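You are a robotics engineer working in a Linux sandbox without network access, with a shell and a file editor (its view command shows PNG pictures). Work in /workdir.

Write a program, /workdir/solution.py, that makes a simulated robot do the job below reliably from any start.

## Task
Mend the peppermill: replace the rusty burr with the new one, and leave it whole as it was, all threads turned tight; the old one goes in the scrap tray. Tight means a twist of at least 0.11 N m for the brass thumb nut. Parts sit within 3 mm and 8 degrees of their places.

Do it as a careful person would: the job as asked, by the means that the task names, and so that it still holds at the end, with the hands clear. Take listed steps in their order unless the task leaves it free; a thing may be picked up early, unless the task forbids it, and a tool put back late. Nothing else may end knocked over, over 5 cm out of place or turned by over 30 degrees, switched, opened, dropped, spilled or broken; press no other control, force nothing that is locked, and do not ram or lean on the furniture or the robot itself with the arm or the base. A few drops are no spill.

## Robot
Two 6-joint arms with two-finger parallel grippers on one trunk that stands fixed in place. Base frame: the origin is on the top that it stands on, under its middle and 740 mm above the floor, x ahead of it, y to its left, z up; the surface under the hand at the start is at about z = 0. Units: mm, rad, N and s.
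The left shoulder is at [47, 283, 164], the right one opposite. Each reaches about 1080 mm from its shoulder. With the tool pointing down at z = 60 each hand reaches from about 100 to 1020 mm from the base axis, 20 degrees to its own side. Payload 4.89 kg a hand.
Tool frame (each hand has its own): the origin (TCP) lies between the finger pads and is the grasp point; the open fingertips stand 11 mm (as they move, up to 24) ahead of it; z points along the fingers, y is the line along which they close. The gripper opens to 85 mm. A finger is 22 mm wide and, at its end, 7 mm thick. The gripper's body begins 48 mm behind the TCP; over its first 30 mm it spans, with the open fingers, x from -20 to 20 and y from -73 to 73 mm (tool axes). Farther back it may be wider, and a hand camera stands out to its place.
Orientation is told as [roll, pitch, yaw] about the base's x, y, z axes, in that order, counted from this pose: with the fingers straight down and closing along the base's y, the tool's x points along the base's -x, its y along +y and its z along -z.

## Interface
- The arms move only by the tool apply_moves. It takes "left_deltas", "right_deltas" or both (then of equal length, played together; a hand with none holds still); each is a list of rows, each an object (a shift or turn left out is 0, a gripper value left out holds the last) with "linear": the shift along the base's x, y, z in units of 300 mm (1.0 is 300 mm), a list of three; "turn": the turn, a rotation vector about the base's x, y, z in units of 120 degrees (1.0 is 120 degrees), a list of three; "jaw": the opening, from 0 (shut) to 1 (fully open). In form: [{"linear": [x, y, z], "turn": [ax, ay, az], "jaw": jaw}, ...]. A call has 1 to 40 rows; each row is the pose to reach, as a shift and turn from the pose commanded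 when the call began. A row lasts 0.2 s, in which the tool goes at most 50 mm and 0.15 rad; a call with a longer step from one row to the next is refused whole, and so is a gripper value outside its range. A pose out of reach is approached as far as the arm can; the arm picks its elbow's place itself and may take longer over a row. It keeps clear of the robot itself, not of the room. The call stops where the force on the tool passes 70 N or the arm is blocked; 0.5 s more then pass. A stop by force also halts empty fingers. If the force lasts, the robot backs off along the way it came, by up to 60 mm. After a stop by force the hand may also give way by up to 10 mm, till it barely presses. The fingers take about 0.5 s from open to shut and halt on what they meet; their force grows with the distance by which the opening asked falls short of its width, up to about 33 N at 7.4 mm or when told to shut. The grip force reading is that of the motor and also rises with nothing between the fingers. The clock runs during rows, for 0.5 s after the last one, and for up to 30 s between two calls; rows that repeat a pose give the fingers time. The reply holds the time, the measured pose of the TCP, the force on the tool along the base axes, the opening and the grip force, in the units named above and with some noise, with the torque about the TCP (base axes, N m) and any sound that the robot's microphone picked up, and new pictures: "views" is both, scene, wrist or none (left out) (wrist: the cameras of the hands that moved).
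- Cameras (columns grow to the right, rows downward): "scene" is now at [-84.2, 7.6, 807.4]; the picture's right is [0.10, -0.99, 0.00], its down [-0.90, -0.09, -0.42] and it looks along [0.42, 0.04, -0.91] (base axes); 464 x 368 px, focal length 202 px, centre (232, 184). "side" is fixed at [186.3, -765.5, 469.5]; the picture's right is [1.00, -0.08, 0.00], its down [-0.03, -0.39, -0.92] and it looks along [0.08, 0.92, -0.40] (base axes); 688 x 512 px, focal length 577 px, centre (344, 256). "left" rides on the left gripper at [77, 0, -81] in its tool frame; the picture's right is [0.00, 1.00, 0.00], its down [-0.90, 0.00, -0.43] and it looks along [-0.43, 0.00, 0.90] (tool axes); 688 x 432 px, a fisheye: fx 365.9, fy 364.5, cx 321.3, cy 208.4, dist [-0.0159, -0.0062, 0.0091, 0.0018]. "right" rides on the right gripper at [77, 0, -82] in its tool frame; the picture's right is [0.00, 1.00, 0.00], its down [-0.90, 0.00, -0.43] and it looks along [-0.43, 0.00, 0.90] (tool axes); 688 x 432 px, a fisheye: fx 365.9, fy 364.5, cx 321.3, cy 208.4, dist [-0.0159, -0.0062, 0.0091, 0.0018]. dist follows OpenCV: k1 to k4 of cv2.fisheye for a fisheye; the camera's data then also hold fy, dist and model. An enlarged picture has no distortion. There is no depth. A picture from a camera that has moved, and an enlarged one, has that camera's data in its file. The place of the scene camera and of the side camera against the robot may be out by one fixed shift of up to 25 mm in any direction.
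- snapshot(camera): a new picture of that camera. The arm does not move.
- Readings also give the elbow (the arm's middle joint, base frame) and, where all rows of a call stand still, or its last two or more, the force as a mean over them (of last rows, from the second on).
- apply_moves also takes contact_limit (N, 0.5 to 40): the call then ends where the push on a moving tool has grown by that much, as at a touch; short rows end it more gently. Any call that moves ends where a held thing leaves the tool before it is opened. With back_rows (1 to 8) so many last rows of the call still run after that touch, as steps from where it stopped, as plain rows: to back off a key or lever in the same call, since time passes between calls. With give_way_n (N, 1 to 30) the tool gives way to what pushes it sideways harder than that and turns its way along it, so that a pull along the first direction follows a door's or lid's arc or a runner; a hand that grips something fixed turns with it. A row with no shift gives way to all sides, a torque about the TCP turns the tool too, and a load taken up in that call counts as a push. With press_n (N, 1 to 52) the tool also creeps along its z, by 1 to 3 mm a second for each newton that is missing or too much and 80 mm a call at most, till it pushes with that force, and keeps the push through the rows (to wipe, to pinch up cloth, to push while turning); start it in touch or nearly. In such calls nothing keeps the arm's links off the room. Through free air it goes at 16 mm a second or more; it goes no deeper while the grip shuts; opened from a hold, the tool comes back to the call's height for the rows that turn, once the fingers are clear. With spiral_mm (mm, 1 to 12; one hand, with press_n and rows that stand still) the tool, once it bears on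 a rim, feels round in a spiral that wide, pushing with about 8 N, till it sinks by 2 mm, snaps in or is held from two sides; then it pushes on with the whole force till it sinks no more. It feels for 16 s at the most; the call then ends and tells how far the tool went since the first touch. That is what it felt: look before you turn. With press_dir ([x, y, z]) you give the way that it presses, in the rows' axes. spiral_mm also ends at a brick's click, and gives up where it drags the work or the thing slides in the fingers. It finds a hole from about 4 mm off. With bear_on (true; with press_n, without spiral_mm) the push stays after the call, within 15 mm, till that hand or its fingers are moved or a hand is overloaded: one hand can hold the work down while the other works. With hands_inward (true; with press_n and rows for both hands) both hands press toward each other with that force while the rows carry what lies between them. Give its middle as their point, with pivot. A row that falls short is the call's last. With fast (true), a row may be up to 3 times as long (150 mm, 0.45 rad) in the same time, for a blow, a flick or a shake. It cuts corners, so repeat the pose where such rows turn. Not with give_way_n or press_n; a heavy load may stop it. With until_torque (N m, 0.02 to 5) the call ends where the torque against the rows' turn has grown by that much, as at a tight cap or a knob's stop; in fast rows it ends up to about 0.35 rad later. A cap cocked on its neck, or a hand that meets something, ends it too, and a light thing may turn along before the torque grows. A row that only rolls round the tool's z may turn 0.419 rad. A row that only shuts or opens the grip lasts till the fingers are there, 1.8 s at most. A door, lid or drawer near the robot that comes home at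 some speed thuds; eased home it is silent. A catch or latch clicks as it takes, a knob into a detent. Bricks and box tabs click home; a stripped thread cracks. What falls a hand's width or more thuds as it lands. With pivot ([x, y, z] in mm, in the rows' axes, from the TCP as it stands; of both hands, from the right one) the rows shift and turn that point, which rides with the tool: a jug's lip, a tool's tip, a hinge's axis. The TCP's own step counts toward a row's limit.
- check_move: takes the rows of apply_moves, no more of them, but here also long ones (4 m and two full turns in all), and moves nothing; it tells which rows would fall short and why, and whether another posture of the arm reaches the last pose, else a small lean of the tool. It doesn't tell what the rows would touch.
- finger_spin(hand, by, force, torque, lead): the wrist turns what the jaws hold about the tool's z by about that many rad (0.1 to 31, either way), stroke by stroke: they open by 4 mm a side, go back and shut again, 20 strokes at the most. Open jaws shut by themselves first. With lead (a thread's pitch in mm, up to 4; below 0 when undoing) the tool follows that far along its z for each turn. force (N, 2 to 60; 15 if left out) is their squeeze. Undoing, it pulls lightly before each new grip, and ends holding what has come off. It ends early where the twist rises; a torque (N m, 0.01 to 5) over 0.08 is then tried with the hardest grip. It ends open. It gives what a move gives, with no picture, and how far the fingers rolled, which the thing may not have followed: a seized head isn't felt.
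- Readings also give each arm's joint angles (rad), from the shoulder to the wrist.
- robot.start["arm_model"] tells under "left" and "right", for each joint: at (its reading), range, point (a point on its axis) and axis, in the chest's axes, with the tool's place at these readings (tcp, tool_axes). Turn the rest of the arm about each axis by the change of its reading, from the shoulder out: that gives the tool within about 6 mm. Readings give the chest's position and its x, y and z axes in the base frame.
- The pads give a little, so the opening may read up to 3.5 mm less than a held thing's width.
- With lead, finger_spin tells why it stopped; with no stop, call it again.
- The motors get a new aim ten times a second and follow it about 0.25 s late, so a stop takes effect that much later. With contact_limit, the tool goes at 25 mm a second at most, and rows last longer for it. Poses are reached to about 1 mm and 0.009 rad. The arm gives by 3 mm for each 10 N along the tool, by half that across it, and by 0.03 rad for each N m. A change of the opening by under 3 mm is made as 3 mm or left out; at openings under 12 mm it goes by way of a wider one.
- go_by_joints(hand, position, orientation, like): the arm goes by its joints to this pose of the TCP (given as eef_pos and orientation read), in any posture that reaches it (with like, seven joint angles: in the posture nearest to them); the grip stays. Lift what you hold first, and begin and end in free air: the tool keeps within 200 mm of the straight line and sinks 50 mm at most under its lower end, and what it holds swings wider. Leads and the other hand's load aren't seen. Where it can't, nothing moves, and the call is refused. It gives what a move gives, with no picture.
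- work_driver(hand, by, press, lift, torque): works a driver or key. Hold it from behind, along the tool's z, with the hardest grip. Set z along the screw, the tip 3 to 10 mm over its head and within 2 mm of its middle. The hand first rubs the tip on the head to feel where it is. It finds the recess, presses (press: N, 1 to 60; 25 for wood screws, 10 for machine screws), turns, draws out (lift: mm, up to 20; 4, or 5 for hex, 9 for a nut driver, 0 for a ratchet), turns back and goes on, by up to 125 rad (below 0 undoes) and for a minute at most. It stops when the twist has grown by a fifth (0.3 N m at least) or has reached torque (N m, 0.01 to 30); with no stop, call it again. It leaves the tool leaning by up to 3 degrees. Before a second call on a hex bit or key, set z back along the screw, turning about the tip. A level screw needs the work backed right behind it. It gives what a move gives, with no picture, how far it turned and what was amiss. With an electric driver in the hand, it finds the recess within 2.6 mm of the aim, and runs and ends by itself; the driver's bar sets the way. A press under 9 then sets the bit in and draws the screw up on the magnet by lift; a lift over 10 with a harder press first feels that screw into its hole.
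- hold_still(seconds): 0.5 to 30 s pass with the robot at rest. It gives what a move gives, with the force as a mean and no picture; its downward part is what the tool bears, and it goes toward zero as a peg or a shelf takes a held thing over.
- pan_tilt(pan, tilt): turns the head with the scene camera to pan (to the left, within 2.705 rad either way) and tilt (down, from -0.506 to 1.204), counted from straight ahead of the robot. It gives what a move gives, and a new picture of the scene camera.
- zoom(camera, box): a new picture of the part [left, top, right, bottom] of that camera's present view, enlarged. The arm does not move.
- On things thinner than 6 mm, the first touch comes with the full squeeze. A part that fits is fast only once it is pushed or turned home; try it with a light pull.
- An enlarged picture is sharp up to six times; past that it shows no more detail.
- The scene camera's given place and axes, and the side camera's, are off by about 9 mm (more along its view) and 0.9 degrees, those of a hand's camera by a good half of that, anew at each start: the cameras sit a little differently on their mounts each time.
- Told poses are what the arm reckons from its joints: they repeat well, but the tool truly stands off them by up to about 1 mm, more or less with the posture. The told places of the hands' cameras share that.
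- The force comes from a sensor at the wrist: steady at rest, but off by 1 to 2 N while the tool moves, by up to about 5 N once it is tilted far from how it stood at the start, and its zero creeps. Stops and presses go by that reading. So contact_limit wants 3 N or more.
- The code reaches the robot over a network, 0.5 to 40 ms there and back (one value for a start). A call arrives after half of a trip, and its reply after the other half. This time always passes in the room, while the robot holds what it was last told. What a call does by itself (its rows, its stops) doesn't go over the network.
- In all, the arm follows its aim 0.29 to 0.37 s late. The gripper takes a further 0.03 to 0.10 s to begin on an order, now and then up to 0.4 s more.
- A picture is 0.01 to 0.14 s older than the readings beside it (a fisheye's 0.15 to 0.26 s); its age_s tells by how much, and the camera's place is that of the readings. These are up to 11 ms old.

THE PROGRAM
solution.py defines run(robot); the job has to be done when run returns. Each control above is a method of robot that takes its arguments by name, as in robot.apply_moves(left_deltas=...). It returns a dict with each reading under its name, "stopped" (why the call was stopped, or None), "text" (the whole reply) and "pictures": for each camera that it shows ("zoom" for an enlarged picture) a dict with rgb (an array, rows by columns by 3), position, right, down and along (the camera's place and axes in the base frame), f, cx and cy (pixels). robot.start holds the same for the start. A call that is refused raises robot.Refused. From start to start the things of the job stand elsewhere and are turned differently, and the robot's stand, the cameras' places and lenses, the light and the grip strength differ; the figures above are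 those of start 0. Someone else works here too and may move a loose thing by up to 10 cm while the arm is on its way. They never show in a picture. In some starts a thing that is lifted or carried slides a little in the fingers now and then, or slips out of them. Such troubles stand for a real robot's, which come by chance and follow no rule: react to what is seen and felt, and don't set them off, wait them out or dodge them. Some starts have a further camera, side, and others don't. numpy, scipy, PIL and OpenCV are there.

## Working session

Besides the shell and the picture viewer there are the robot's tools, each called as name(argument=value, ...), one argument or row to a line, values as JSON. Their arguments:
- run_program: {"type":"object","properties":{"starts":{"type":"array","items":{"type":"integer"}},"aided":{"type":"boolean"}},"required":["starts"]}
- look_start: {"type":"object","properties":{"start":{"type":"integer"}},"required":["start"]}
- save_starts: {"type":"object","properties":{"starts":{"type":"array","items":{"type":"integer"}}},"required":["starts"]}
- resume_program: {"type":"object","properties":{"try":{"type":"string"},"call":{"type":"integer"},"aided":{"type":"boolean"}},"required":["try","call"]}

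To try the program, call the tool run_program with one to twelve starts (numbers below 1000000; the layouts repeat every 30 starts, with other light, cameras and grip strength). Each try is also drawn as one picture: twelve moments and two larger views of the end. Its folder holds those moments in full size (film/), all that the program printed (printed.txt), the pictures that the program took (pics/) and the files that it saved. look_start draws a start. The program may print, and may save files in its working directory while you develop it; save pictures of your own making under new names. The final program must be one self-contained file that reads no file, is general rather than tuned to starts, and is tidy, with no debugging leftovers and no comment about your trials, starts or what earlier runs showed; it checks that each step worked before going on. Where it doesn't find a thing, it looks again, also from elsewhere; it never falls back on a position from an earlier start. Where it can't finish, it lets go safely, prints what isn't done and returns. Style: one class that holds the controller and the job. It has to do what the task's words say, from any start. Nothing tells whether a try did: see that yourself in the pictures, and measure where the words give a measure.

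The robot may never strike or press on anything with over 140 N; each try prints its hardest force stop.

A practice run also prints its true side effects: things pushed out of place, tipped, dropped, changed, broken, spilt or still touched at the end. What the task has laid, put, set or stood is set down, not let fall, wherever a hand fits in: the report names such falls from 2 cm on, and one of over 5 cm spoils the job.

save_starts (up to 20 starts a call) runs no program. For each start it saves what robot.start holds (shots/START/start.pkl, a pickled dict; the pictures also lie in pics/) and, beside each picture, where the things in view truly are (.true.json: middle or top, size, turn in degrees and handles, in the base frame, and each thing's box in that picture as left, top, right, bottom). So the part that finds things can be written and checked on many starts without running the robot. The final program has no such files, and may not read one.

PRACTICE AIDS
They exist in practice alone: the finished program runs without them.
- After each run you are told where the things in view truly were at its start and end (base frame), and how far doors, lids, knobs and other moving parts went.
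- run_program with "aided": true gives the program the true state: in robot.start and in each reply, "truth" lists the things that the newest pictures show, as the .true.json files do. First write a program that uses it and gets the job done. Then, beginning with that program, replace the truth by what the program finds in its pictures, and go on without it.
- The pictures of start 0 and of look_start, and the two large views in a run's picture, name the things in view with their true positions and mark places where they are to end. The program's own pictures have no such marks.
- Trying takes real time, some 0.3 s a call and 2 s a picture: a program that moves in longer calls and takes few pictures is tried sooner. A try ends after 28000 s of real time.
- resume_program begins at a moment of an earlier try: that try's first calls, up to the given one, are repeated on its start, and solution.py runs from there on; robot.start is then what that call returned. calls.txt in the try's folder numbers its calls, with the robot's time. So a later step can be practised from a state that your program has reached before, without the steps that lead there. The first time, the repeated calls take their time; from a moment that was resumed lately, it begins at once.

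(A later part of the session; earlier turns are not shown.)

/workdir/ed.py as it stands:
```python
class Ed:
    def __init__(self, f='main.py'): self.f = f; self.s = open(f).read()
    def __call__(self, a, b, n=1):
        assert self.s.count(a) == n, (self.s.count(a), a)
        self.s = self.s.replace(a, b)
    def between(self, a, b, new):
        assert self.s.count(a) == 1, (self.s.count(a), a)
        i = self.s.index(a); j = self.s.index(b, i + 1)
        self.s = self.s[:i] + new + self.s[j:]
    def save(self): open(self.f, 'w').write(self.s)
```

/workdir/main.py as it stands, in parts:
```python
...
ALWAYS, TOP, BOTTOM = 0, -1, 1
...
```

```bash
cd /workdir && cat mk.sh; cat mkres.py; cat x_drop.py; cat summ.py; ls -d */ | head -30; ls runs 2>/dev/null | tail -12
```

```text
#!/bin/sh
cd /workdir && cat main.py debug.py > solution.py && python3 -c "import solution" && echo ok
"""mkres.py run call 'code': solution.py that resumes with the job's state at that call."""
import sys, pickle, base64, lzma
from replay import job_at
run, call, code = sys.argv[1], int(sys.argv[2]), sys.argv[3]
import os
cache = '/tmp/state2_%s_%d.pkl' % (run, call)
if not os.path.exists(cache):
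    job, S = job_at(run, call)
    import cv2, numpy as np
    st = {k: getattr(job, k) for k in 'aim camera_on_hand mount table_colour things lost held grip held_width shunned'.split()}
    st['lens'] = {k: v for k, v in job.lens.items() if k not in ('image',)}
    st['overview'] = [dict(p, directions={}, image=cv2.imencode('.jpg', np.clip(np.exp(p['image']) - 13.5, 0, 255).astype(np.uint8), [cv2.IMWRITE_JPEG_QUALITY, 92])[1]) for p in job.overview[:3]]
    pickle.dump(st, open(cache, 'wb'))
blob = base64.b64encode(open(cache, 'rb').read()).decode()
open('solution.py', 'w').write(open('main.py').read() + open('debug.py').read() + '''

import base64 as _b64
class Resumed(MillMender):
    def __init__(self, robot):
        self.robot = robot; self.state = robot.hold_still(seconds=0.5)
        self.__dict__.update(_pickle.loads(_b64.b64decode(%r))); self.aim = self.hand
        for p in self.overview: p['image'] = np.log(cv2.imdecode(p['image'], 1).astype(np.float32) + 14)
    def run(self):
        %s
MillMender = Resumed
''' % (blob, code))

class Dropper(MillMender):
    rng = None; drops = 0; just = None
    def travel(self, goal):
        if self.held:
            if self.rng is None: self.rng = np.random.default_rng(int(abs(self.things[MILL][0, 3]) * 1000) + SEED)
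            r = self.rng
            if self.drops < MAXDROPS and is_upright(self.grip) and self.just != self.held and r.random() < (PDROP if self.held in (CRANK, HOPPER) else PDROP / 1.5):
                self.drops += 1; self.just = self.held
                up, over, _ = self.route(goal)
                poses = np.concatenate([path(self.aim, up), path(up, over)])
                k = int(r.integers(max(len(poses) - len(path(up, over)) - 1, 0), len(poses)))
                tilt = r.random() < PTILT
                if tilt:
                    k = len(poses) - 1 if self.on_shaft_before() else max(len(poses) - len(path(up, over)) - 1, 0)
                    self.follow(poses[:k + 1])
                    lean = self.aim @ frame(pitch=r.uniform(0.8, 1.25))
                    lean = at_height(lean, r.uniform(100, 150))
                    if self.is_clear(path(self.aim, lean), 85, 15) and self.can_reach(lean): self.move(lean)
                    self.state = self.robot.apply_moves(right_deltas=[{'jaw': 1}])
                else:
                    if k > 6: self.follow(poses[:k - 5]); poses = poses[k - 5:]; k = 5
                    poses = poses[:k + 3]
                    rows = self.rows(poses)
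                    for w in rows[k:]: w['jaw'] = 1
                    self.state = self.robot.apply_moves(right_deltas=rows); self.aim = self.hand
                _log('DROP', self.held, 'tilt' if tilt else 'plain', _p(self.hand))
                self.check_grip(True)
            self.just = None if self.just != self.held else self.just
        super().travel(goal)
    def on_shaft_before(self):
        return norm((self.aim - self.things[MILL])[:2, 3]) < 30
MillMender = Dropper
SEED, MAXDROPS, PDROP, PTILT = 11, 3, 0.5, 0.25
import sys, re, glob, collections, numpy as np
q = collections.defaultdict(list)
for d in sorted(glob.glob('runs/%s_*' % sys.argv[1]), key=lambda d: int(d.split('start')[1])):
    L = [l.strip() for l in open(d + '/log.txt')]
    ev = []; n = 0; ctx = ''
    for i, l in enumerate(L):
        m = re.match(r'(?:\.|>\w+ #)(\d+)', l)
        if m: n = int(m.group(1))
        if l.startswith('PRINT') and 'mended' not in l: ev.append('#%d %s' % (n, l[6:].replace('; trying again', '')[:70]))
        if l.startswith('>straighten') or l.startswith('>stand_up'): ev.append('#%d %s' % (n, l[:22]))
        if 'Traceback' in l: ev.append('TRACEBACK')
        if re.match(r'>(see_mill|see_on_shaft|see_resting|measure_grip)', l): ctx = l.split()[0][1:]
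        m = re.match(r'match pic#(\d+) ([a-z ]+) \[.*, ([\d.]+)\]', l)
        if m: q[ctx, m.group(2)].append((float(m.group(3)), d.split('start')[1] + '#' + m.group(1)))
    sp = sum('spiral_mm' in l for l in L); tq = [l.split()[1] for l in L if l.startswith('<torque_up')]
    cal = [l.split()[-1] for l in L if l.startswith('adjust')][-1:]
    print(d.split('start')[1], 'ok' if any('mended' in l for l in L) else 'FAIL', L[-1].split(' cpu')[0][4:], 'cal', cal, 'spirals', sp, 'torque', tq, ev)
if len(sys.argv) > 2:
    for k in sorted(q):
        v = sorted(q[k]); print(k, len(v), 'med %.2f' % v[len(v) // 2][0], v[:4])
ds/
pics/
runs/
shots/
start0/
v/
051_start127
052_start127
053_start127
054_start117
055_start132
055_start133
055_start134
055_start135
055_start136
055_start138
055_start139
055_start141
```

```bash
cd /workdir && cat > e61.py <<'EOF'
from ed import Ed
rep=Ed()
L='''CLOSE_FIT = 0.72  # the share of an outline that has to lie on edges to tell a part without its colour
'''
rep(L,'')
rep('''ALWAYS, TOP, BOTTOM = 0, -1, 1
''','''ALWAYS, TOP, BOTTOM = 0, -1, 1
'''+L)
rep.save()
EOF
PYTHONPATH=. python3 e61.py; grep -n "DROP\|PRINT\|>search" runs/055_start138/log.txt | head -20; sed -n 295,300p runs/055_start138/calls.txt | cut -c1-200
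python3 mkres.py 055_start138 297 'self.bring(HOPPER, self.fit, self.is_fitted); self.bring(CRANK, self.fit, self.is_fitted); self.tighten(); self.withdraw()' && python3 -c "import solution" && echo ok
```

```text
105:      DROP thumb nut tilt (310.5 -209.8 220.3 | 59.5 -0.1 0.1)
108:  PRINT the thumb nut slipped out of the fingers; trying again
109:  >search #86 thumb nut
203:  >search #120 thumb nut
287:      DROP crank plain (255.0 5.4 219.9 | 59.7 4.1 1.3)
290:  PRINT the crank slipped out of the fingers; trying again
291:  >search #147 crank
386:  >search #180 crank
510:  >search #232 crank
608:  >search #268 crank
692:      DROP hopper plain (392.4 -146.3 221.0 | 59.4 0.1 -0.0)
695:  PRINT the hopper slipped out of the fingers; trying again
696:  >search #297 hopper
3150:PRINT Stopped: the hopper was not found. Not done: take off the hopper, scrap the rusty burr, fit the new burr, fit the hopper, fit the crank, fit the thumb nut, tighten the thumb nut.
295 559.9 s apply_moves
296 559.9 s check_move
297 561.2 s apply_moves
298 562.2 s apply_moves
299 564.3 s apply_moves
300 565.4 s hold_still
the thumb nut slipped out of the fingers; trying again
the crank slipped out of the fingers; trying again
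the hopper slipped out of the fingers; trying again
replay ended (298, 'apply_moves')
ok
```

```bash
cd /workdir && python3 mkres.py 055_start138 297 'self.bring(HOPPER, self.park, self.is_parked); self.withdraw()' && python3 -c "import solution" && echo ok
```

```text
ok
```

resume_program(
  try="055_start138",
  call=297,
  aided=true,
)

```text
start 138: the program ran to its end; ended at 602 s after 28 calls; force stops 0; side effects: none; picture: runs/056_start138/film.png
truly, at the start (base frame, mm): peppermill body middle [393.0, -78.0, 69.0], turned -121.0 degrees; new burr middle [336.0, -405.0, 19.0], turned -74.0 degrees; brass hopper middle [393.0, -78.0, 89.0], turned -121.0 degrees; mill crank middle [378.0, -105.0, 130.0], turned -121.0 degrees; brass thumb nut middle [393.0, -78.0, 137.0], turned -121.0 degrees; rusty burr middle [393.0, -78.0, 79.0], turned -121.0 degrees; mill scrap top [258.0, 121.0, 4.0], turned -98.0 degrees; peppermill leaflet middle [577.0, -108.0, 133.0], turned -91.0 degrees; blue spares tray middle [336.0, -405.0, 6.0], turned -74.0 degrees; scrap tray middle [258.0, 121.0, 11.0], turned -98.0 degrees
truly, at the end (base frame, mm): peppermill body middle [393.0, -78.0, 69.0], turned -121.0 degrees; new burr middle [336.0, -405.0, 19.0], turned -74.0 degrees; brass hopper middle [240.0, -180.0, 24.0], turned -121.0 degrees; mill crank middle [417.0, 171.0, 15.0], turned -146.0 degrees; brass thumb nut middle [197.0, -103.0, 10.0], turned -21.0 degrees; rusty burr middle [393.0, -78.0, 79.0], turned -121.0 degrees; mill scrap top [257.0, 122.0, 4.0], turned -98.0 degrees; blue spares tray middle [336.0, -405.0, 6.0], turned -74.0 degrees; peppermill leaflet middle [577.0, -108.0, 133.0], turned -91.0 degrees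; scrap tray middle [257.0, 122.0, 11.0], turned -98.0 degrees
```

```bash
cd /workdir && awk 'length > 120' main.py; cp main.py solution.py && cp main.py v/main_v10.py && python3 -c "import solution" && python3 -m pyflakes solution.py 2>&1 | head; grep -n "truth\|open(" solution.py; md5sum solution.py
```

```text
python3.13: No module named pyflakes
4c9ecb097884ca6dcb7c21c44b86802c  solution.py
```

run_program(
  starts=[162,163,164,165,166,167,168,169,170,171,172,173],
)

```text
start 162: the program ran to its end; ended at 664 s after 429 calls; force stops 0; side effects: none; picture: runs/057_start162/film.png
truly, at the start (base frame, mm): peppermill body middle [395.0, 34.0, 69.0], turned -134.0 degrees; new burr middle [304.0, -289.0, 19.0], turned -96.0 degrees; brass hopper middle [395.0, 34.0, 89.0], turned -134.0 degrees; mill crank middle [374.0, 11.0, 130.0], turned -134.0 degrees; brass thumb nut middle [395.0, 34.0, 137.0], turned -134.0 degrees; rusty burr middle [395.0, 34.0, 79.0], turned -134.0 degrees; mill scrap top [304.0, 317.0, 4.0], turned -84.0 degrees; peppermill leaflet middle [601.0, 4.0, 133.0], turned -85.0 degrees; blue spares tray middle [304.0, -289.0, 6.0], turned -96.0 degrees; scrap tray middle [304.0, 317.0, 11.0], turned -84.0 degrees
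truly, at the end (base frame, mm): peppermill body middle [395.0, 34.0, 69.0], turned -134.0 degrees; new burr middle [395.0, 34.0, 79.0], turned -134.0 degrees; brass hopper middle [395.0, 34.0, 89.0], turned -134.0 degrees; mill crank middle [373.0, 13.0, 130.0], turned -137.0 degrees; brass thumb nut middle [395.0, 34.0, 136.0], turned -175.0 degrees; rusty burr middle [305.0, 316.0, 18.0], turned -77.0 degrees; mill scrap top [304.0, 317.0, 4.0], turned -84.0 degrees; peppermill leaflet middle [601.0, 4.0, 133.0], turned -85.0 degrees; scrap tray middle [304.0, 317.0, 11.0], turned -84.0 degrees; blue spares tray middle [303.0, -289.0, 6.0], turned -96.0 degrees
the crank slipped out of the fingers; trying again
The mill is mended.

start 163: the program ran to its end; ended at 603 s after 393 calls; force stops 0; side effects: none; picture: runs/057_start163/film.png
truly, at the start (base frame, mm): peppermill body middle [285.0, -1.0, 69.0], turned -134.0 degrees; new burr middle [251.0, -347.0, 19.0], turned -104.0 degrees; brass hopper middle [285.0, -1.0, 89.0], turned -134.0 degrees; mill crank middle [264.0, -23.0, 130.0], turned -134.0 degrees; brass thumb nut middle [285.0, -1.0, 137.0], turned -134.0 degrees; rusty burr middle [285.0, -1.0, 79.0], turned -134.0 degrees; mill scrap top [402.0, 269.0, 4.0], turned -91.0 degrees; peppermill leaflet middle [542.0, -105.0, 133.0], turned -85.0 degrees; scrap tray middle [402.0, 269.0, 11.0], turned -91.0 degrees; blue spares tray middle [251.0, -347.0, 6.0], turned -104.0 degrees
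truly, at the end (base frame, mm): peppermill body middle [285.0, -2.0, 69.0], turned -134.0 degrees; new burr middle [285.0, -2.0, 79.0], turned -135.0 degrees; brass hopper middle [286.0, -2.0, 89.0], turned -134.0 degrees; mill crank middle [264.0, -24.0, 130.0], turned -135.0 degrees; brass thumb nut middle [285.0, -2.0, 136.0], turned -177.0 degrees; rusty burr middle [403.0, 270.0, 18.0], turned -77.0 degrees; mill scrap top [402.0, 269.0, 4.0], turned -91.0 degrees; peppermill leaflet middle [542.0, -105.0, 133.0], turned -85.0 degrees; scrap tray middle [402.0, 269.0, 11.0], turned -91.0 degrees; blue spares tray middle [251.0, -347.0, 6.0], turned -104.0 degrees
The mill is mended.

start 164: the program ran to its end; ended at 600 s after 387 calls; force stops 0; side effects: none; picture: runs/057_start164/film.png
truly, at the start (base frame, mm): peppermill body middle [341.0, 38.0, 69.0], turned -124.0 degrees; new burr middle [276.0, -285.0, 19.0], turned -82.0 degrees; brass hopper middle [341.0, 38.0, 89.0], turned -124.0 degrees; mill crank middle [324.0, 13.0, 130.0], turned -124.0 degrees; brass thumb nut middle [341.0, 38.0, 137.0], turned -124.0 degrees; rusty burr middle [341.0, 38.0, 79.0], turned -124.0 degrees; mill scrap top [290.0, 325.0, 4.0], turned -65.0 degrees; peppermill leaflet middle [556.0, -15.0, 133.0], turned -98.0 degrees; scrap tray middle [290.0, 325.0, 11.0], turned -65.0 degrees
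truly, at the end (base frame, mm): peppermill body middle [341.0, 38.0, 69.0], turned -124.0 degrees; new burr middle [341.0, 38.0, 79.0], turned -124.0 degrees; brass hopper middle [342.0, 37.0, 89.0], turned -124.0 degrees; mill crank middle [324.0, 13.0, 130.0], turned -125.0 degrees; brass thumb nut middle [341.0, 38.0, 136.0], turned -160.0 degrees; rusty burr middle [291.0, 325.0, 18.0], turned -77.0 degrees; mill scrap top [290.0, 325.0, 4.0], turned -65.0 degrees; peppermill leaflet middle [556.0, -15.0, 133.0], turned -98.0 degrees; scrap tray middle [290.0, 325.0, 11.0], turned -65.0 degrees; blue spares tray middle [276.0, -285.0, 6.0], turned -82.0 degrees
The mill is mended.

start 165: the program ran to its end; ended at 627 s after 406 calls; force stops 0; side effects: none; picture: runs/057_start165/film.png
truly, at the start (base frame, mm): peppermill body middle [227.0, 40.0, 69.0], turned -107.0 degrees; new burr middle [229.0, -313.0, 19.0], turned -70.0 degrees; brass hopper middle [227.0, 40.0, 89.0], turned -107.0 degrees; mill crank middle [218.0, 10.0, 130.0], turned -107.0 degrees; brass thumb nut middle [227.0, 40.0, 137.0], turned -107.0 degrees; rusty burr middle [227.0, 40.0, 79.0], turned -107.0 degrees; mill scrap top [221.0, 284.0, 4.0], turned -71.0 degrees; peppermill leaflet middle [506.0, 12.0, 133.0], turned -89.0 degrees
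truly, at the end (base frame, mm): peppermill body middle [227.0, 39.0, 69.0], turned -108.0 degrees; new burr middle [227.0, 40.0, 79.0], turned -107.0 degrees; brass hopper middle [227.0, 40.0, 89.0], turned -108.0 degrees; mill crank middle [218.0, 11.0, 130.0], turned -108.0 degrees; brass thumb nut middle [227.0, 39.0, 136.0], turned -138.0 degrees; rusty burr middle [220.0, 284.0, 18.0], turned -77.0 degrees; mill scrap top [221.0, 284.0, 4.0], turned -71.0 degrees; peppermill leaflet middle [506.0, 12.0, 133.0], turned -89.0 degrees; scrap tray middle [221.0, 284.0, 11.0], turned -71.0 degrees; blue spares tray middle [229.0, -313.0, 6.0], turned -70.0 degrees
The mill is mended.

start 166: the program ran to its end; ended at 621 s after 379 calls; force stops 0; side effects: none; picture: runs/057_start166/film.png
truly, at the start (base frame, mm): peppermill body middle [280.0, -9.0, 69.0], turned -51.0 degrees; new burr middle [380.0, -233.0, 19.0], turned -61.0 degrees; brass hopper middle [280.0, -9.0, 89.0], turned -51.0 degrees; mill crank middle [299.0, -33.0, 130.0], turned -51.0 degrees; brass thumb nut middle [280.0, -9.0, 137.0], turned -51.0 degrees; rusty burr middle [280.0, -9.0, 79.0], turned -51.0 degrees; mill scrap top [340.0, 220.0, 4.0], turned -67.0 degrees; peppermill leaflet middle [603.0, -122.0, 133.0], turned -88.0 degrees; scrap tray middle [340.0, 220.0, 11.0], turned -67.0 degrees; blue spares tray middle [380.0, -233.0, 6.0], turned -61.0 degrees
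truly, at the end (base frame, mm): peppermill body middle [277.0, -8.0, 69.0], turned -51.0 degrees; new burr middle [278.0, -8.0, 79.0], turned -51.0 degrees; brass hopper middle [277.0, -9.0, 89.0], turned -51.0 degrees; mill crank middle [297.0, -32.0, 130.0], turned -51.0 degrees; brass thumb nut middle [277.0, -8.0, 136.0], turned -15.0 degrees; rusty burr middle [340.0, 220.0, 18.0], turned -77.0 degrees; mill scrap top [340.0, 220.0, 4.0], turned -67.0 degrees; scrap tray middle [340.0, 220.0, 11.0], turned -67.0 degrees; blue spares tray middle [380.0, -233.0, 6.0], turned -61.0 degrees; peppermill leaflet middle [603.0, -122.0, 133.0], turned -88.0 degrees
The mill is mended.

start 167: the program ran to its end; ended at 605 s after 395 calls; force stops 0; side effects: none; picture: runs/057_start167/film.png
truly, at the start (base frame, mm): peppermill body middle [277.0, -76.0, 69.0], turned -83.0 degrees; new burr middle [203.0, -376.0, 19.0], turned -90.0 degrees; brass hopper middle [277.0, -76.0, 89.0], turned -83.0 degrees; mill crank middle [280.0, -107.0, 130.0], turned -83.0 degrees; brass thumb nut middle [277.0, -76.0, 137.0], turned -83.0 degrees; rusty burr middle [277.0, -76.0, 79.0], turned -83.0 degrees; mill scrap top [210.0, 242.0, 4.0], turned -113.0 degrees; peppermill leaflet middle [465.0, 6.0, 133.0], turned -94.0 degrees
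truly, at the end (base frame, mm): peppermill body middle [274.0, -74.0, 69.0], turned -84.0 degrees; new burr middle [275.0, -74.0, 79.0], turned -83.0 degrees; brass hopper middle [274.0, -73.0, 89.0], turned -84.0 degrees; mill crank middle [278.0, -104.0, 130.0], turned -84.0 degrees; brass thumb nut middle [274.0, -74.0, 136.0], turned -74.0 degrees; rusty burr middle [210.0, 242.0, 18.0], turned -77.0 degrees; mill scrap top [210.0, 242.0, 4.0], turned -113.0 degrees; peppermill leaflet middle [465.0, 6.0, 133.0], turned -94.0 degrees; blue spares tray middle [203.0, -376.0, 6.0], turned -90.0 degrees; scrap tray middle [210.0, 242.0, 11.0], turned -113.0 degrees
The mill is mended.

start 168: the program ran to its end; ended at 718 s after 431 calls; force stops 0; side effects: none; picture: runs/057_start168/film.png
truly, at the start (base frame, mm): peppermill body middle [393.0, -78.0, 69.0], turned -121.0 degrees; new burr middle [336.0, -405.0, 19.0], turned -74.0 degrees; brass hopper middle [393.0, -78.0, 89.0], turned -121.0 degrees; mill crank middle [378.0, -105.0, 130.0], turned -121.0 degrees; brass thumb nut middle [393.0, -78.0, 137.0], turned -121.0 degrees; rusty burr middle [393.0, -78.0, 79.0], turned -121.0 degrees; mill scrap top [258.0, 121.0, 4.0], turned -98.0 degrees; peppermill leaflet middle [577.0, -108.0, 133.0], turned -91.0 degrees
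truly, at the end (base frame, mm): peppermill body middle [393.0, -78.0, 69.0], turned -121.0 degrees; new burr middle [393.0, -78.0, 79.0], turned -121.0 degrees; brass hopper middle [394.0, -78.0, 89.0], turned -121.0 degrees; mill crank middle [378.0, -104.0, 130.0], turned -121.0 degrees; brass thumb nut middle [393.0, -78.0, 136.0], turned -108.0 degrees; rusty burr middle [258.0, 121.0, 18.0], turned -77.0 degrees; mill scrap top [258.0, 121.0, 4.0], turned -98.0 degrees; peppermill leaflet middle [577.0, -108.0, 133.0], turned -91.0 degrees; scrap tray middle [258.0, 121.0, 11.0], turned -98.0 degrees; blue spares tray middle [336.0, -405.0, 6.0], turned -74.0 degrees
the thumb nut slipped out of the fingers; trying again
the hopper slipped out of the fingers; trying again
The mill is mended.

start 169: the program ran to its end; ended at 616 s after 428 calls; force stops 0; side effects: none; picture: runs/057_start169/film.png
truly, at the start (base frame, mm): peppermill body middle [152.0, 67.0, 69.0], turned -60.0 degrees; new burr middle [207.0, -333.0, 19.0], turned -62.0 degrees; brass hopper middle [152.0, 67.0, 89.0], turned -60.0 degrees; mill crank middle [167.0, 41.0, 130.0], turned -60.0 degrees; brass thumb nut middle [152.0, 67.0, 137.0], turned -60.0 degrees; rusty burr middle [152.0, 67.0, 79.0], turned -60.0 degrees; mill scrap top [176.0, 282.0, 4.0], turned -121.0 degrees; peppermill leaflet middle [453.0, -41.0, 133.0], turned -93.0 degrees
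truly, at the end (base frame, mm): peppermill body middle [152.0, 67.0, 69.0], turned -59.0 degrees; new burr middle [152.0, 67.0, 79.0], turned -59.0 degrees; brass hopper middle [151.0, 67.0, 89.0], turned -59.0 degrees; mill crank middle [167.0, 41.0, 130.0], turned -60.0 degrees; brass thumb nut middle [152.0, 67.0, 136.0], turned -52.0 degrees; rusty burr middle [201.0, 283.0, 18.0], turned -120.0 degrees; mill scrap top [176.0, 282.0, 4.0], turned -121.0 degrees; scrap tray middle [176.0, 282.0, 11.0], turned -121.0 degrees; peppermill leaflet middle [453.0, -41.0, 133.0], turned -93.0 degrees
The mill is mended.

start 170: the program ran to its end; ended at 625 s after 421 calls; force stops 0; side effects: none; picture: runs/057_start170/film.png
truly, at the start (base frame, mm): peppermill body middle [234.0, 101.0, 69.0], turned -149.0 degrees; new burr middle [207.0, -283.0, 19.0], turned -114.0 degrees; brass hopper middle [234.0, 101.0, 89.0], turned -149.0 degrees; mill crank middle [208.0, 86.0, 130.0], turned -149.0 degrees; brass thumb nut middle [234.0, 101.0, 137.0], turned -149.0 degrees; rusty burr middle [234.0, 101.0, 79.0], turned -149.0 degrees; mill scrap top [182.0, 276.0, 4.0], turned -69.0 degrees; peppermill leaflet middle [445.0, 45.0, 133.0], turned -95.0 degrees
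truly, at the end (base frame, mm): peppermill body middle [234.0, 101.0, 69.0], turned -149.0 degrees; new burr middle [235.0, 101.0, 79.0], turned -149.0 degrees; brass hopper middle [235.0, 101.0, 89.0], turned -150.0 degrees; mill crank middle [209.0, 86.0, 130.0], turned -149.0 degrees; brass thumb nut middle [234.0, 101.0, 136.0], turned 139.0 degrees; rusty burr middle [194.0, 276.0, 18.0], turned -120.0 degrees; mill scrap top [182.0, 276.0, 4.0], turned -69.0 degrees; peppermill leaflet middle [445.0, 45.0, 133.0], turned -95.0 degrees; scrap tray middle [182.0, 276.0, 11.0], turned -69.0 degrees
The mill is mended.

start 171: the program ran to its end; ended at 655 s after 406 calls; force stops 0; side effects: none; picture: runs/057_start171/film.png
truly, at the start (base frame, mm): peppermill body middle [236.0, 93.0, 69.0], turned -37.0 degrees; new burr middle [251.0, -244.0, 19.0], turned -91.0 degrees; brass hopper middle [236.0, 93.0, 89.0], turned -37.0 degrees; mill crank middle [260.0, 74.0, 130.0], turned -37.0 degrees; brass thumb nut middle [236.0, 93.0, 137.0], turned -37.0 degrees; rusty burr middle [236.0, 93.0, 79.0], turned -37.0 degrees; mill scrap top [266.0, 332.0, 4.0], turned -96.0 degrees; peppermill leaflet middle [551.0, 131.0, 133.0], turned -99.0 degrees; scrap tray middle [266.0, 332.0, 11.0], turned -96.0 degrees
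truly, at the end (base frame, mm): peppermill body middle [235.0, 93.0, 69.0], turned -37.0 degrees; new burr middle [235.0, 93.0, 79.0], turned -44.0 degrees; brass hopper middle [235.0, 93.0, 89.0], turned -37.0 degrees; mill crank middle [260.0, 75.0, 130.0], turned -37.0 degrees; brass thumb nut middle [235.0, 93.0, 136.0], turned 0.0 degrees; rusty burr middle [266.0, 333.0, 18.0], turned -77.0 degrees; mill scrap top [266.0, 332.0, 4.0], turned -96.0 degrees; scrap tray middle [266.0, 332.0, 11.0], turned -96.0 degrees; peppermill leaflet middle [551.0, 131.0, 133.0], turned -99.0 degrees; blue spares tray middle [251.0, -244.0, 6.0], turned -91.0 degrees
the new burr slipped out of the fingers; trying again
The mill is mended.

start 172: the program ran to its end; ended at 614 s after 406 calls; force stops 0; side effects: none; picture: runs/057_start172/film.png
truly, at the start (base frame, mm): peppermill body middle [164.0, 48.0, 69.0], turned -35.0 degrees; new burr middle [223.0, -324.0, 19.0], turned -72.0 degrees; brass hopper middle [164.0, 48.0, 89.0], turned -35.0 degrees; mill crank middle [189.0, 30.0, 130.0], turned -35.0 degrees; brass thumb nut middle [164.0, 48.0, 137.0], turned -35.0 degrees; rusty burr middle [164.0, 48.0, 79.0], turned -35.0 degrees; mill scrap top [317.0, 292.0, 4.0], turned -63.0 degrees; peppermill leaflet middle [435.0, -79.0, 133.0], turned -90.0 degrees
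truly, at the end (base frame, mm): peppermill body middle [164.0, 49.0, 69.0], turned -35.0 degrees; new burr middle [164.0, 49.0, 79.0], turned -35.0 degrees; brass hopper middle [164.0, 49.0, 89.0], turned -35.0 degrees; mill crank middle [189.0, 32.0, 130.0], turned -35.0 degrees; brass thumb nut middle [164.0, 49.0, 136.0], turned 1.0 degrees; rusty burr middle [317.0, 293.0, 18.0], turned -77.0 degrees; mill scrap top [317.0, 292.0, 4.0], turned -63.0 degrees; peppermill leaflet middle [435.0, -79.0, 133.0], turned -90.0 degrees; scrap tray middle [317.0, 292.0, 11.0], turned -63.0 degrees
The mill is mended.

start 173: the program ran to its end; ended at 945 s after 538 calls; force stops 0; side effects: none; picture: runs/057_start173/film.png
truly, at the start (base frame, mm): peppermill body middle [301.0, -27.0, 69.0], turned -82.0 degrees; new burr middle [284.0, -292.0, 19.0], turned -73.0 degrees; brass hopper middle [301.0, -27.0, 89.0], turned -82.0 degrees; mill crank middle [305.0, -57.0, 130.0], turned -82.0 degrees; brass thumb nut middle [301.0, -27.0, 137.0], turned -82.0 degrees; rusty burr middle [301.0, -27.0, 79.0], turned -82.0 degrees; mill scrap top [332.0, 259.0, 4.0], turned -65.0 degrees; peppermill leaflet middle [489.0, -90.0, 133.0], turned -88.0 degrees; scrap tray middle [332.0, 259.0, 11.0], turned -65.0 degrees; blue spares tray middle [284.0, -292.0, 6.0], turned -73.0 degrees
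truly, at the end (base frame, mm): peppermill body middle [300.0, -27.0, 69.0], turned -82.0 degrees; new burr middle [300.0, -28.0, 79.0], turned -82.0 degrees; brass hopper middle [300.0, -28.0, 89.0], turned -82.0 degrees; mill crank middle [305.0, -57.0, 130.0], turned -82.0 degrees; brass thumb nut middle [300.0, -27.0, 136.0], turned -76.0 degrees; rusty burr middle [332.0, 260.0, 18.0], turned -77.0 degrees; mill scrap top [332.0, 259.0, 4.0], turned -65.0 degrees; peppermill leaflet middle [489.0, -90.0, 133.0], turned -88.0 degrees; blue spares tray middle [284.0, -292.0, 6.0], turned -73.0 degrees; scrap tray middle [332.0, 259.0, 11.0], turned -65.0 degrees
the crank slipped out of the fingers; trying again
The mill is mended.
```

View /workdir/runs/057_start173/film.png

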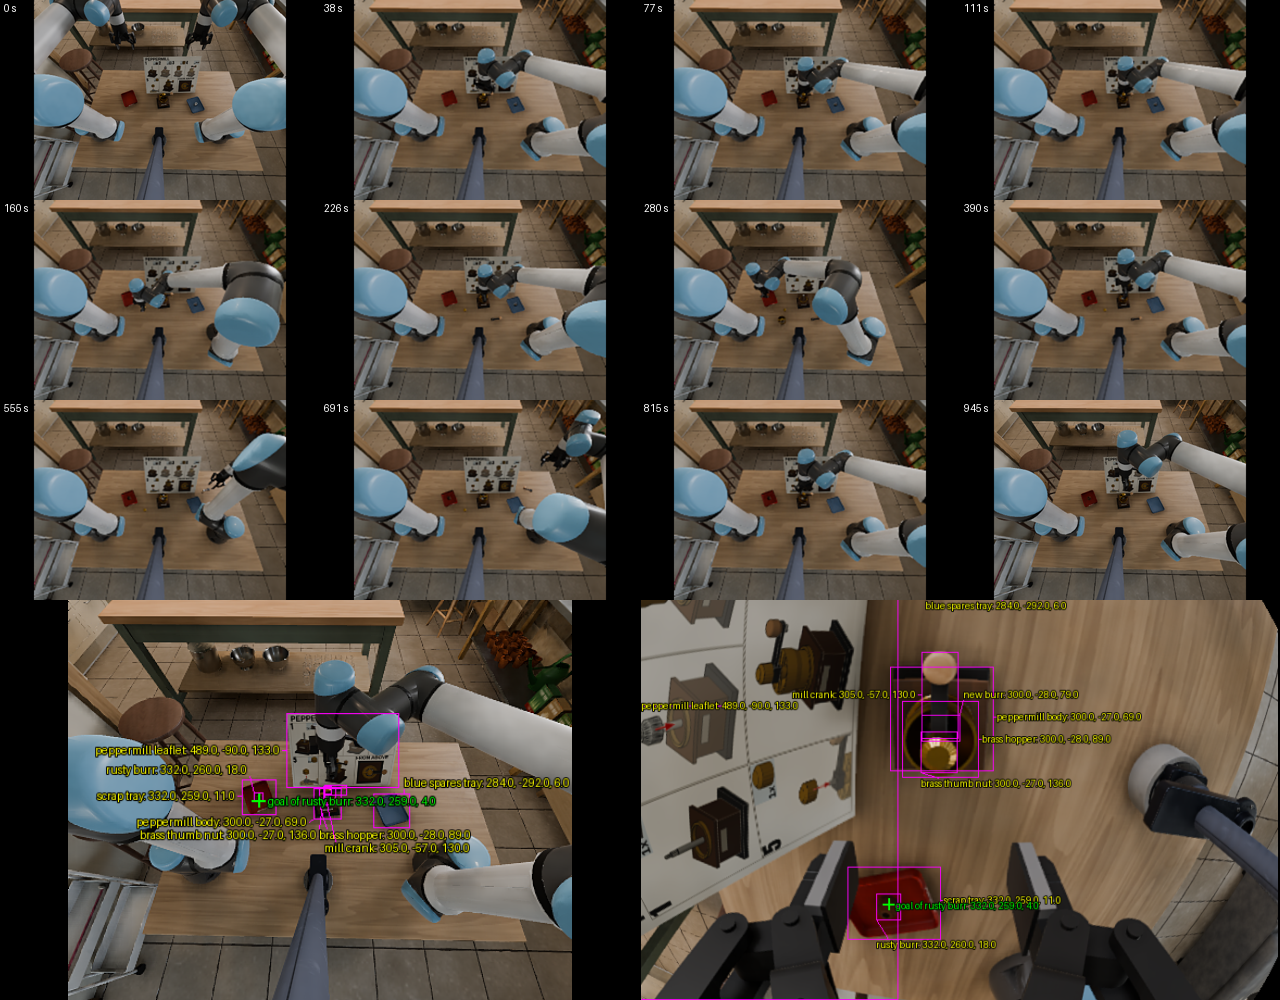

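View /workdir/runs/057_start171/film.png

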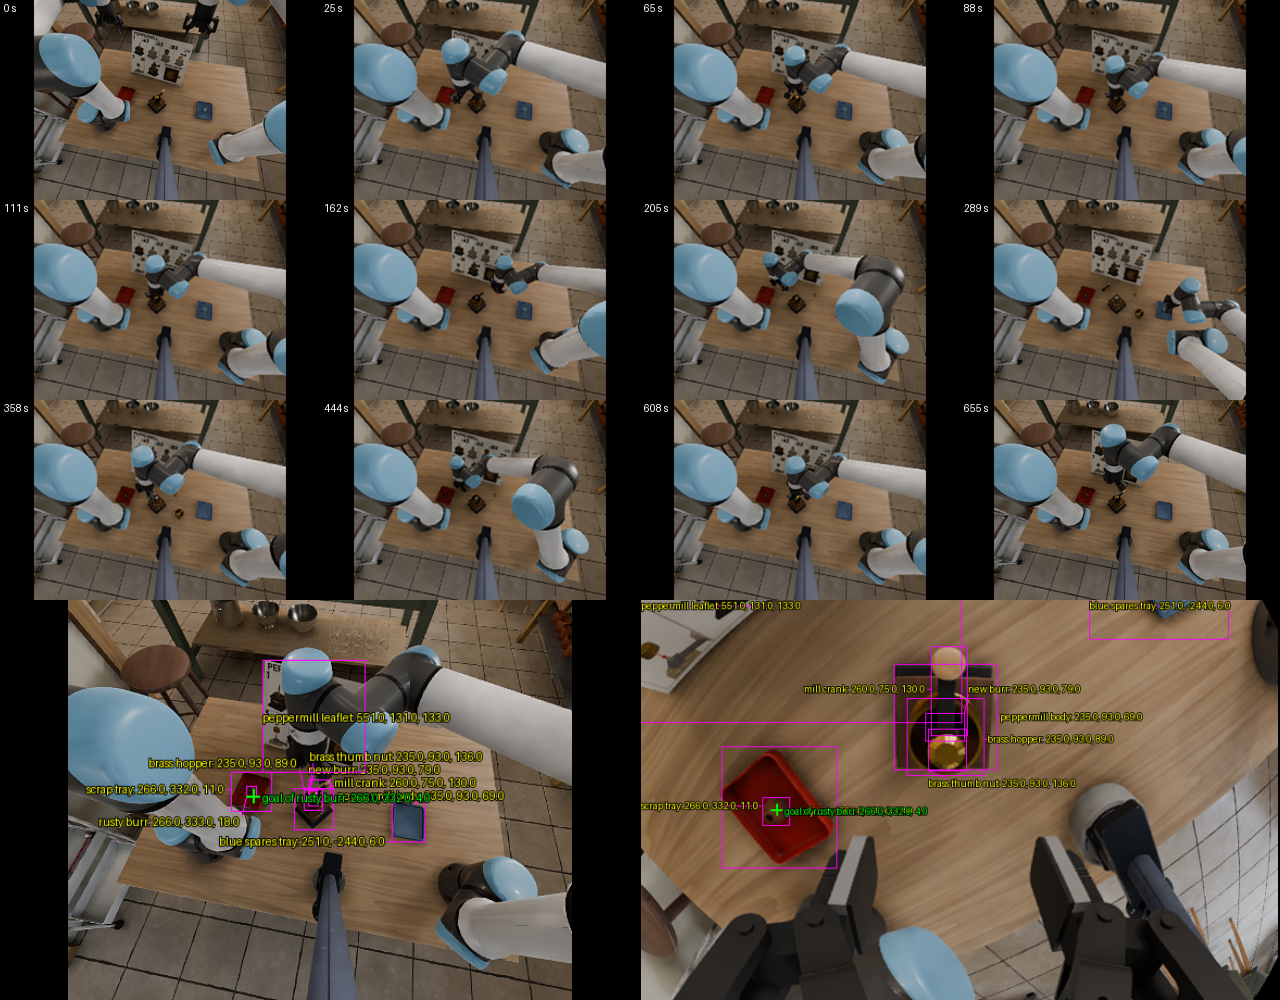

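```bash
cd /workdir && ls runs/057_start171; tail -5 runs/057_start171/calls.txt; md5sum solution.py main.py
```

```text
calls.txt
film
film.png
pics
printed.txt
solution.py
402 650.3 s zoom
403 652.3 s hold_still
404 652.3 s zoom
405 654.1 s apply_moves
406 655.2 s apply_moves
4c9ecb097884ca6dcb7c21c44b86802c  solution.py
4c9ecb097884ca6dcb7c21c44b86802c  main.py
```

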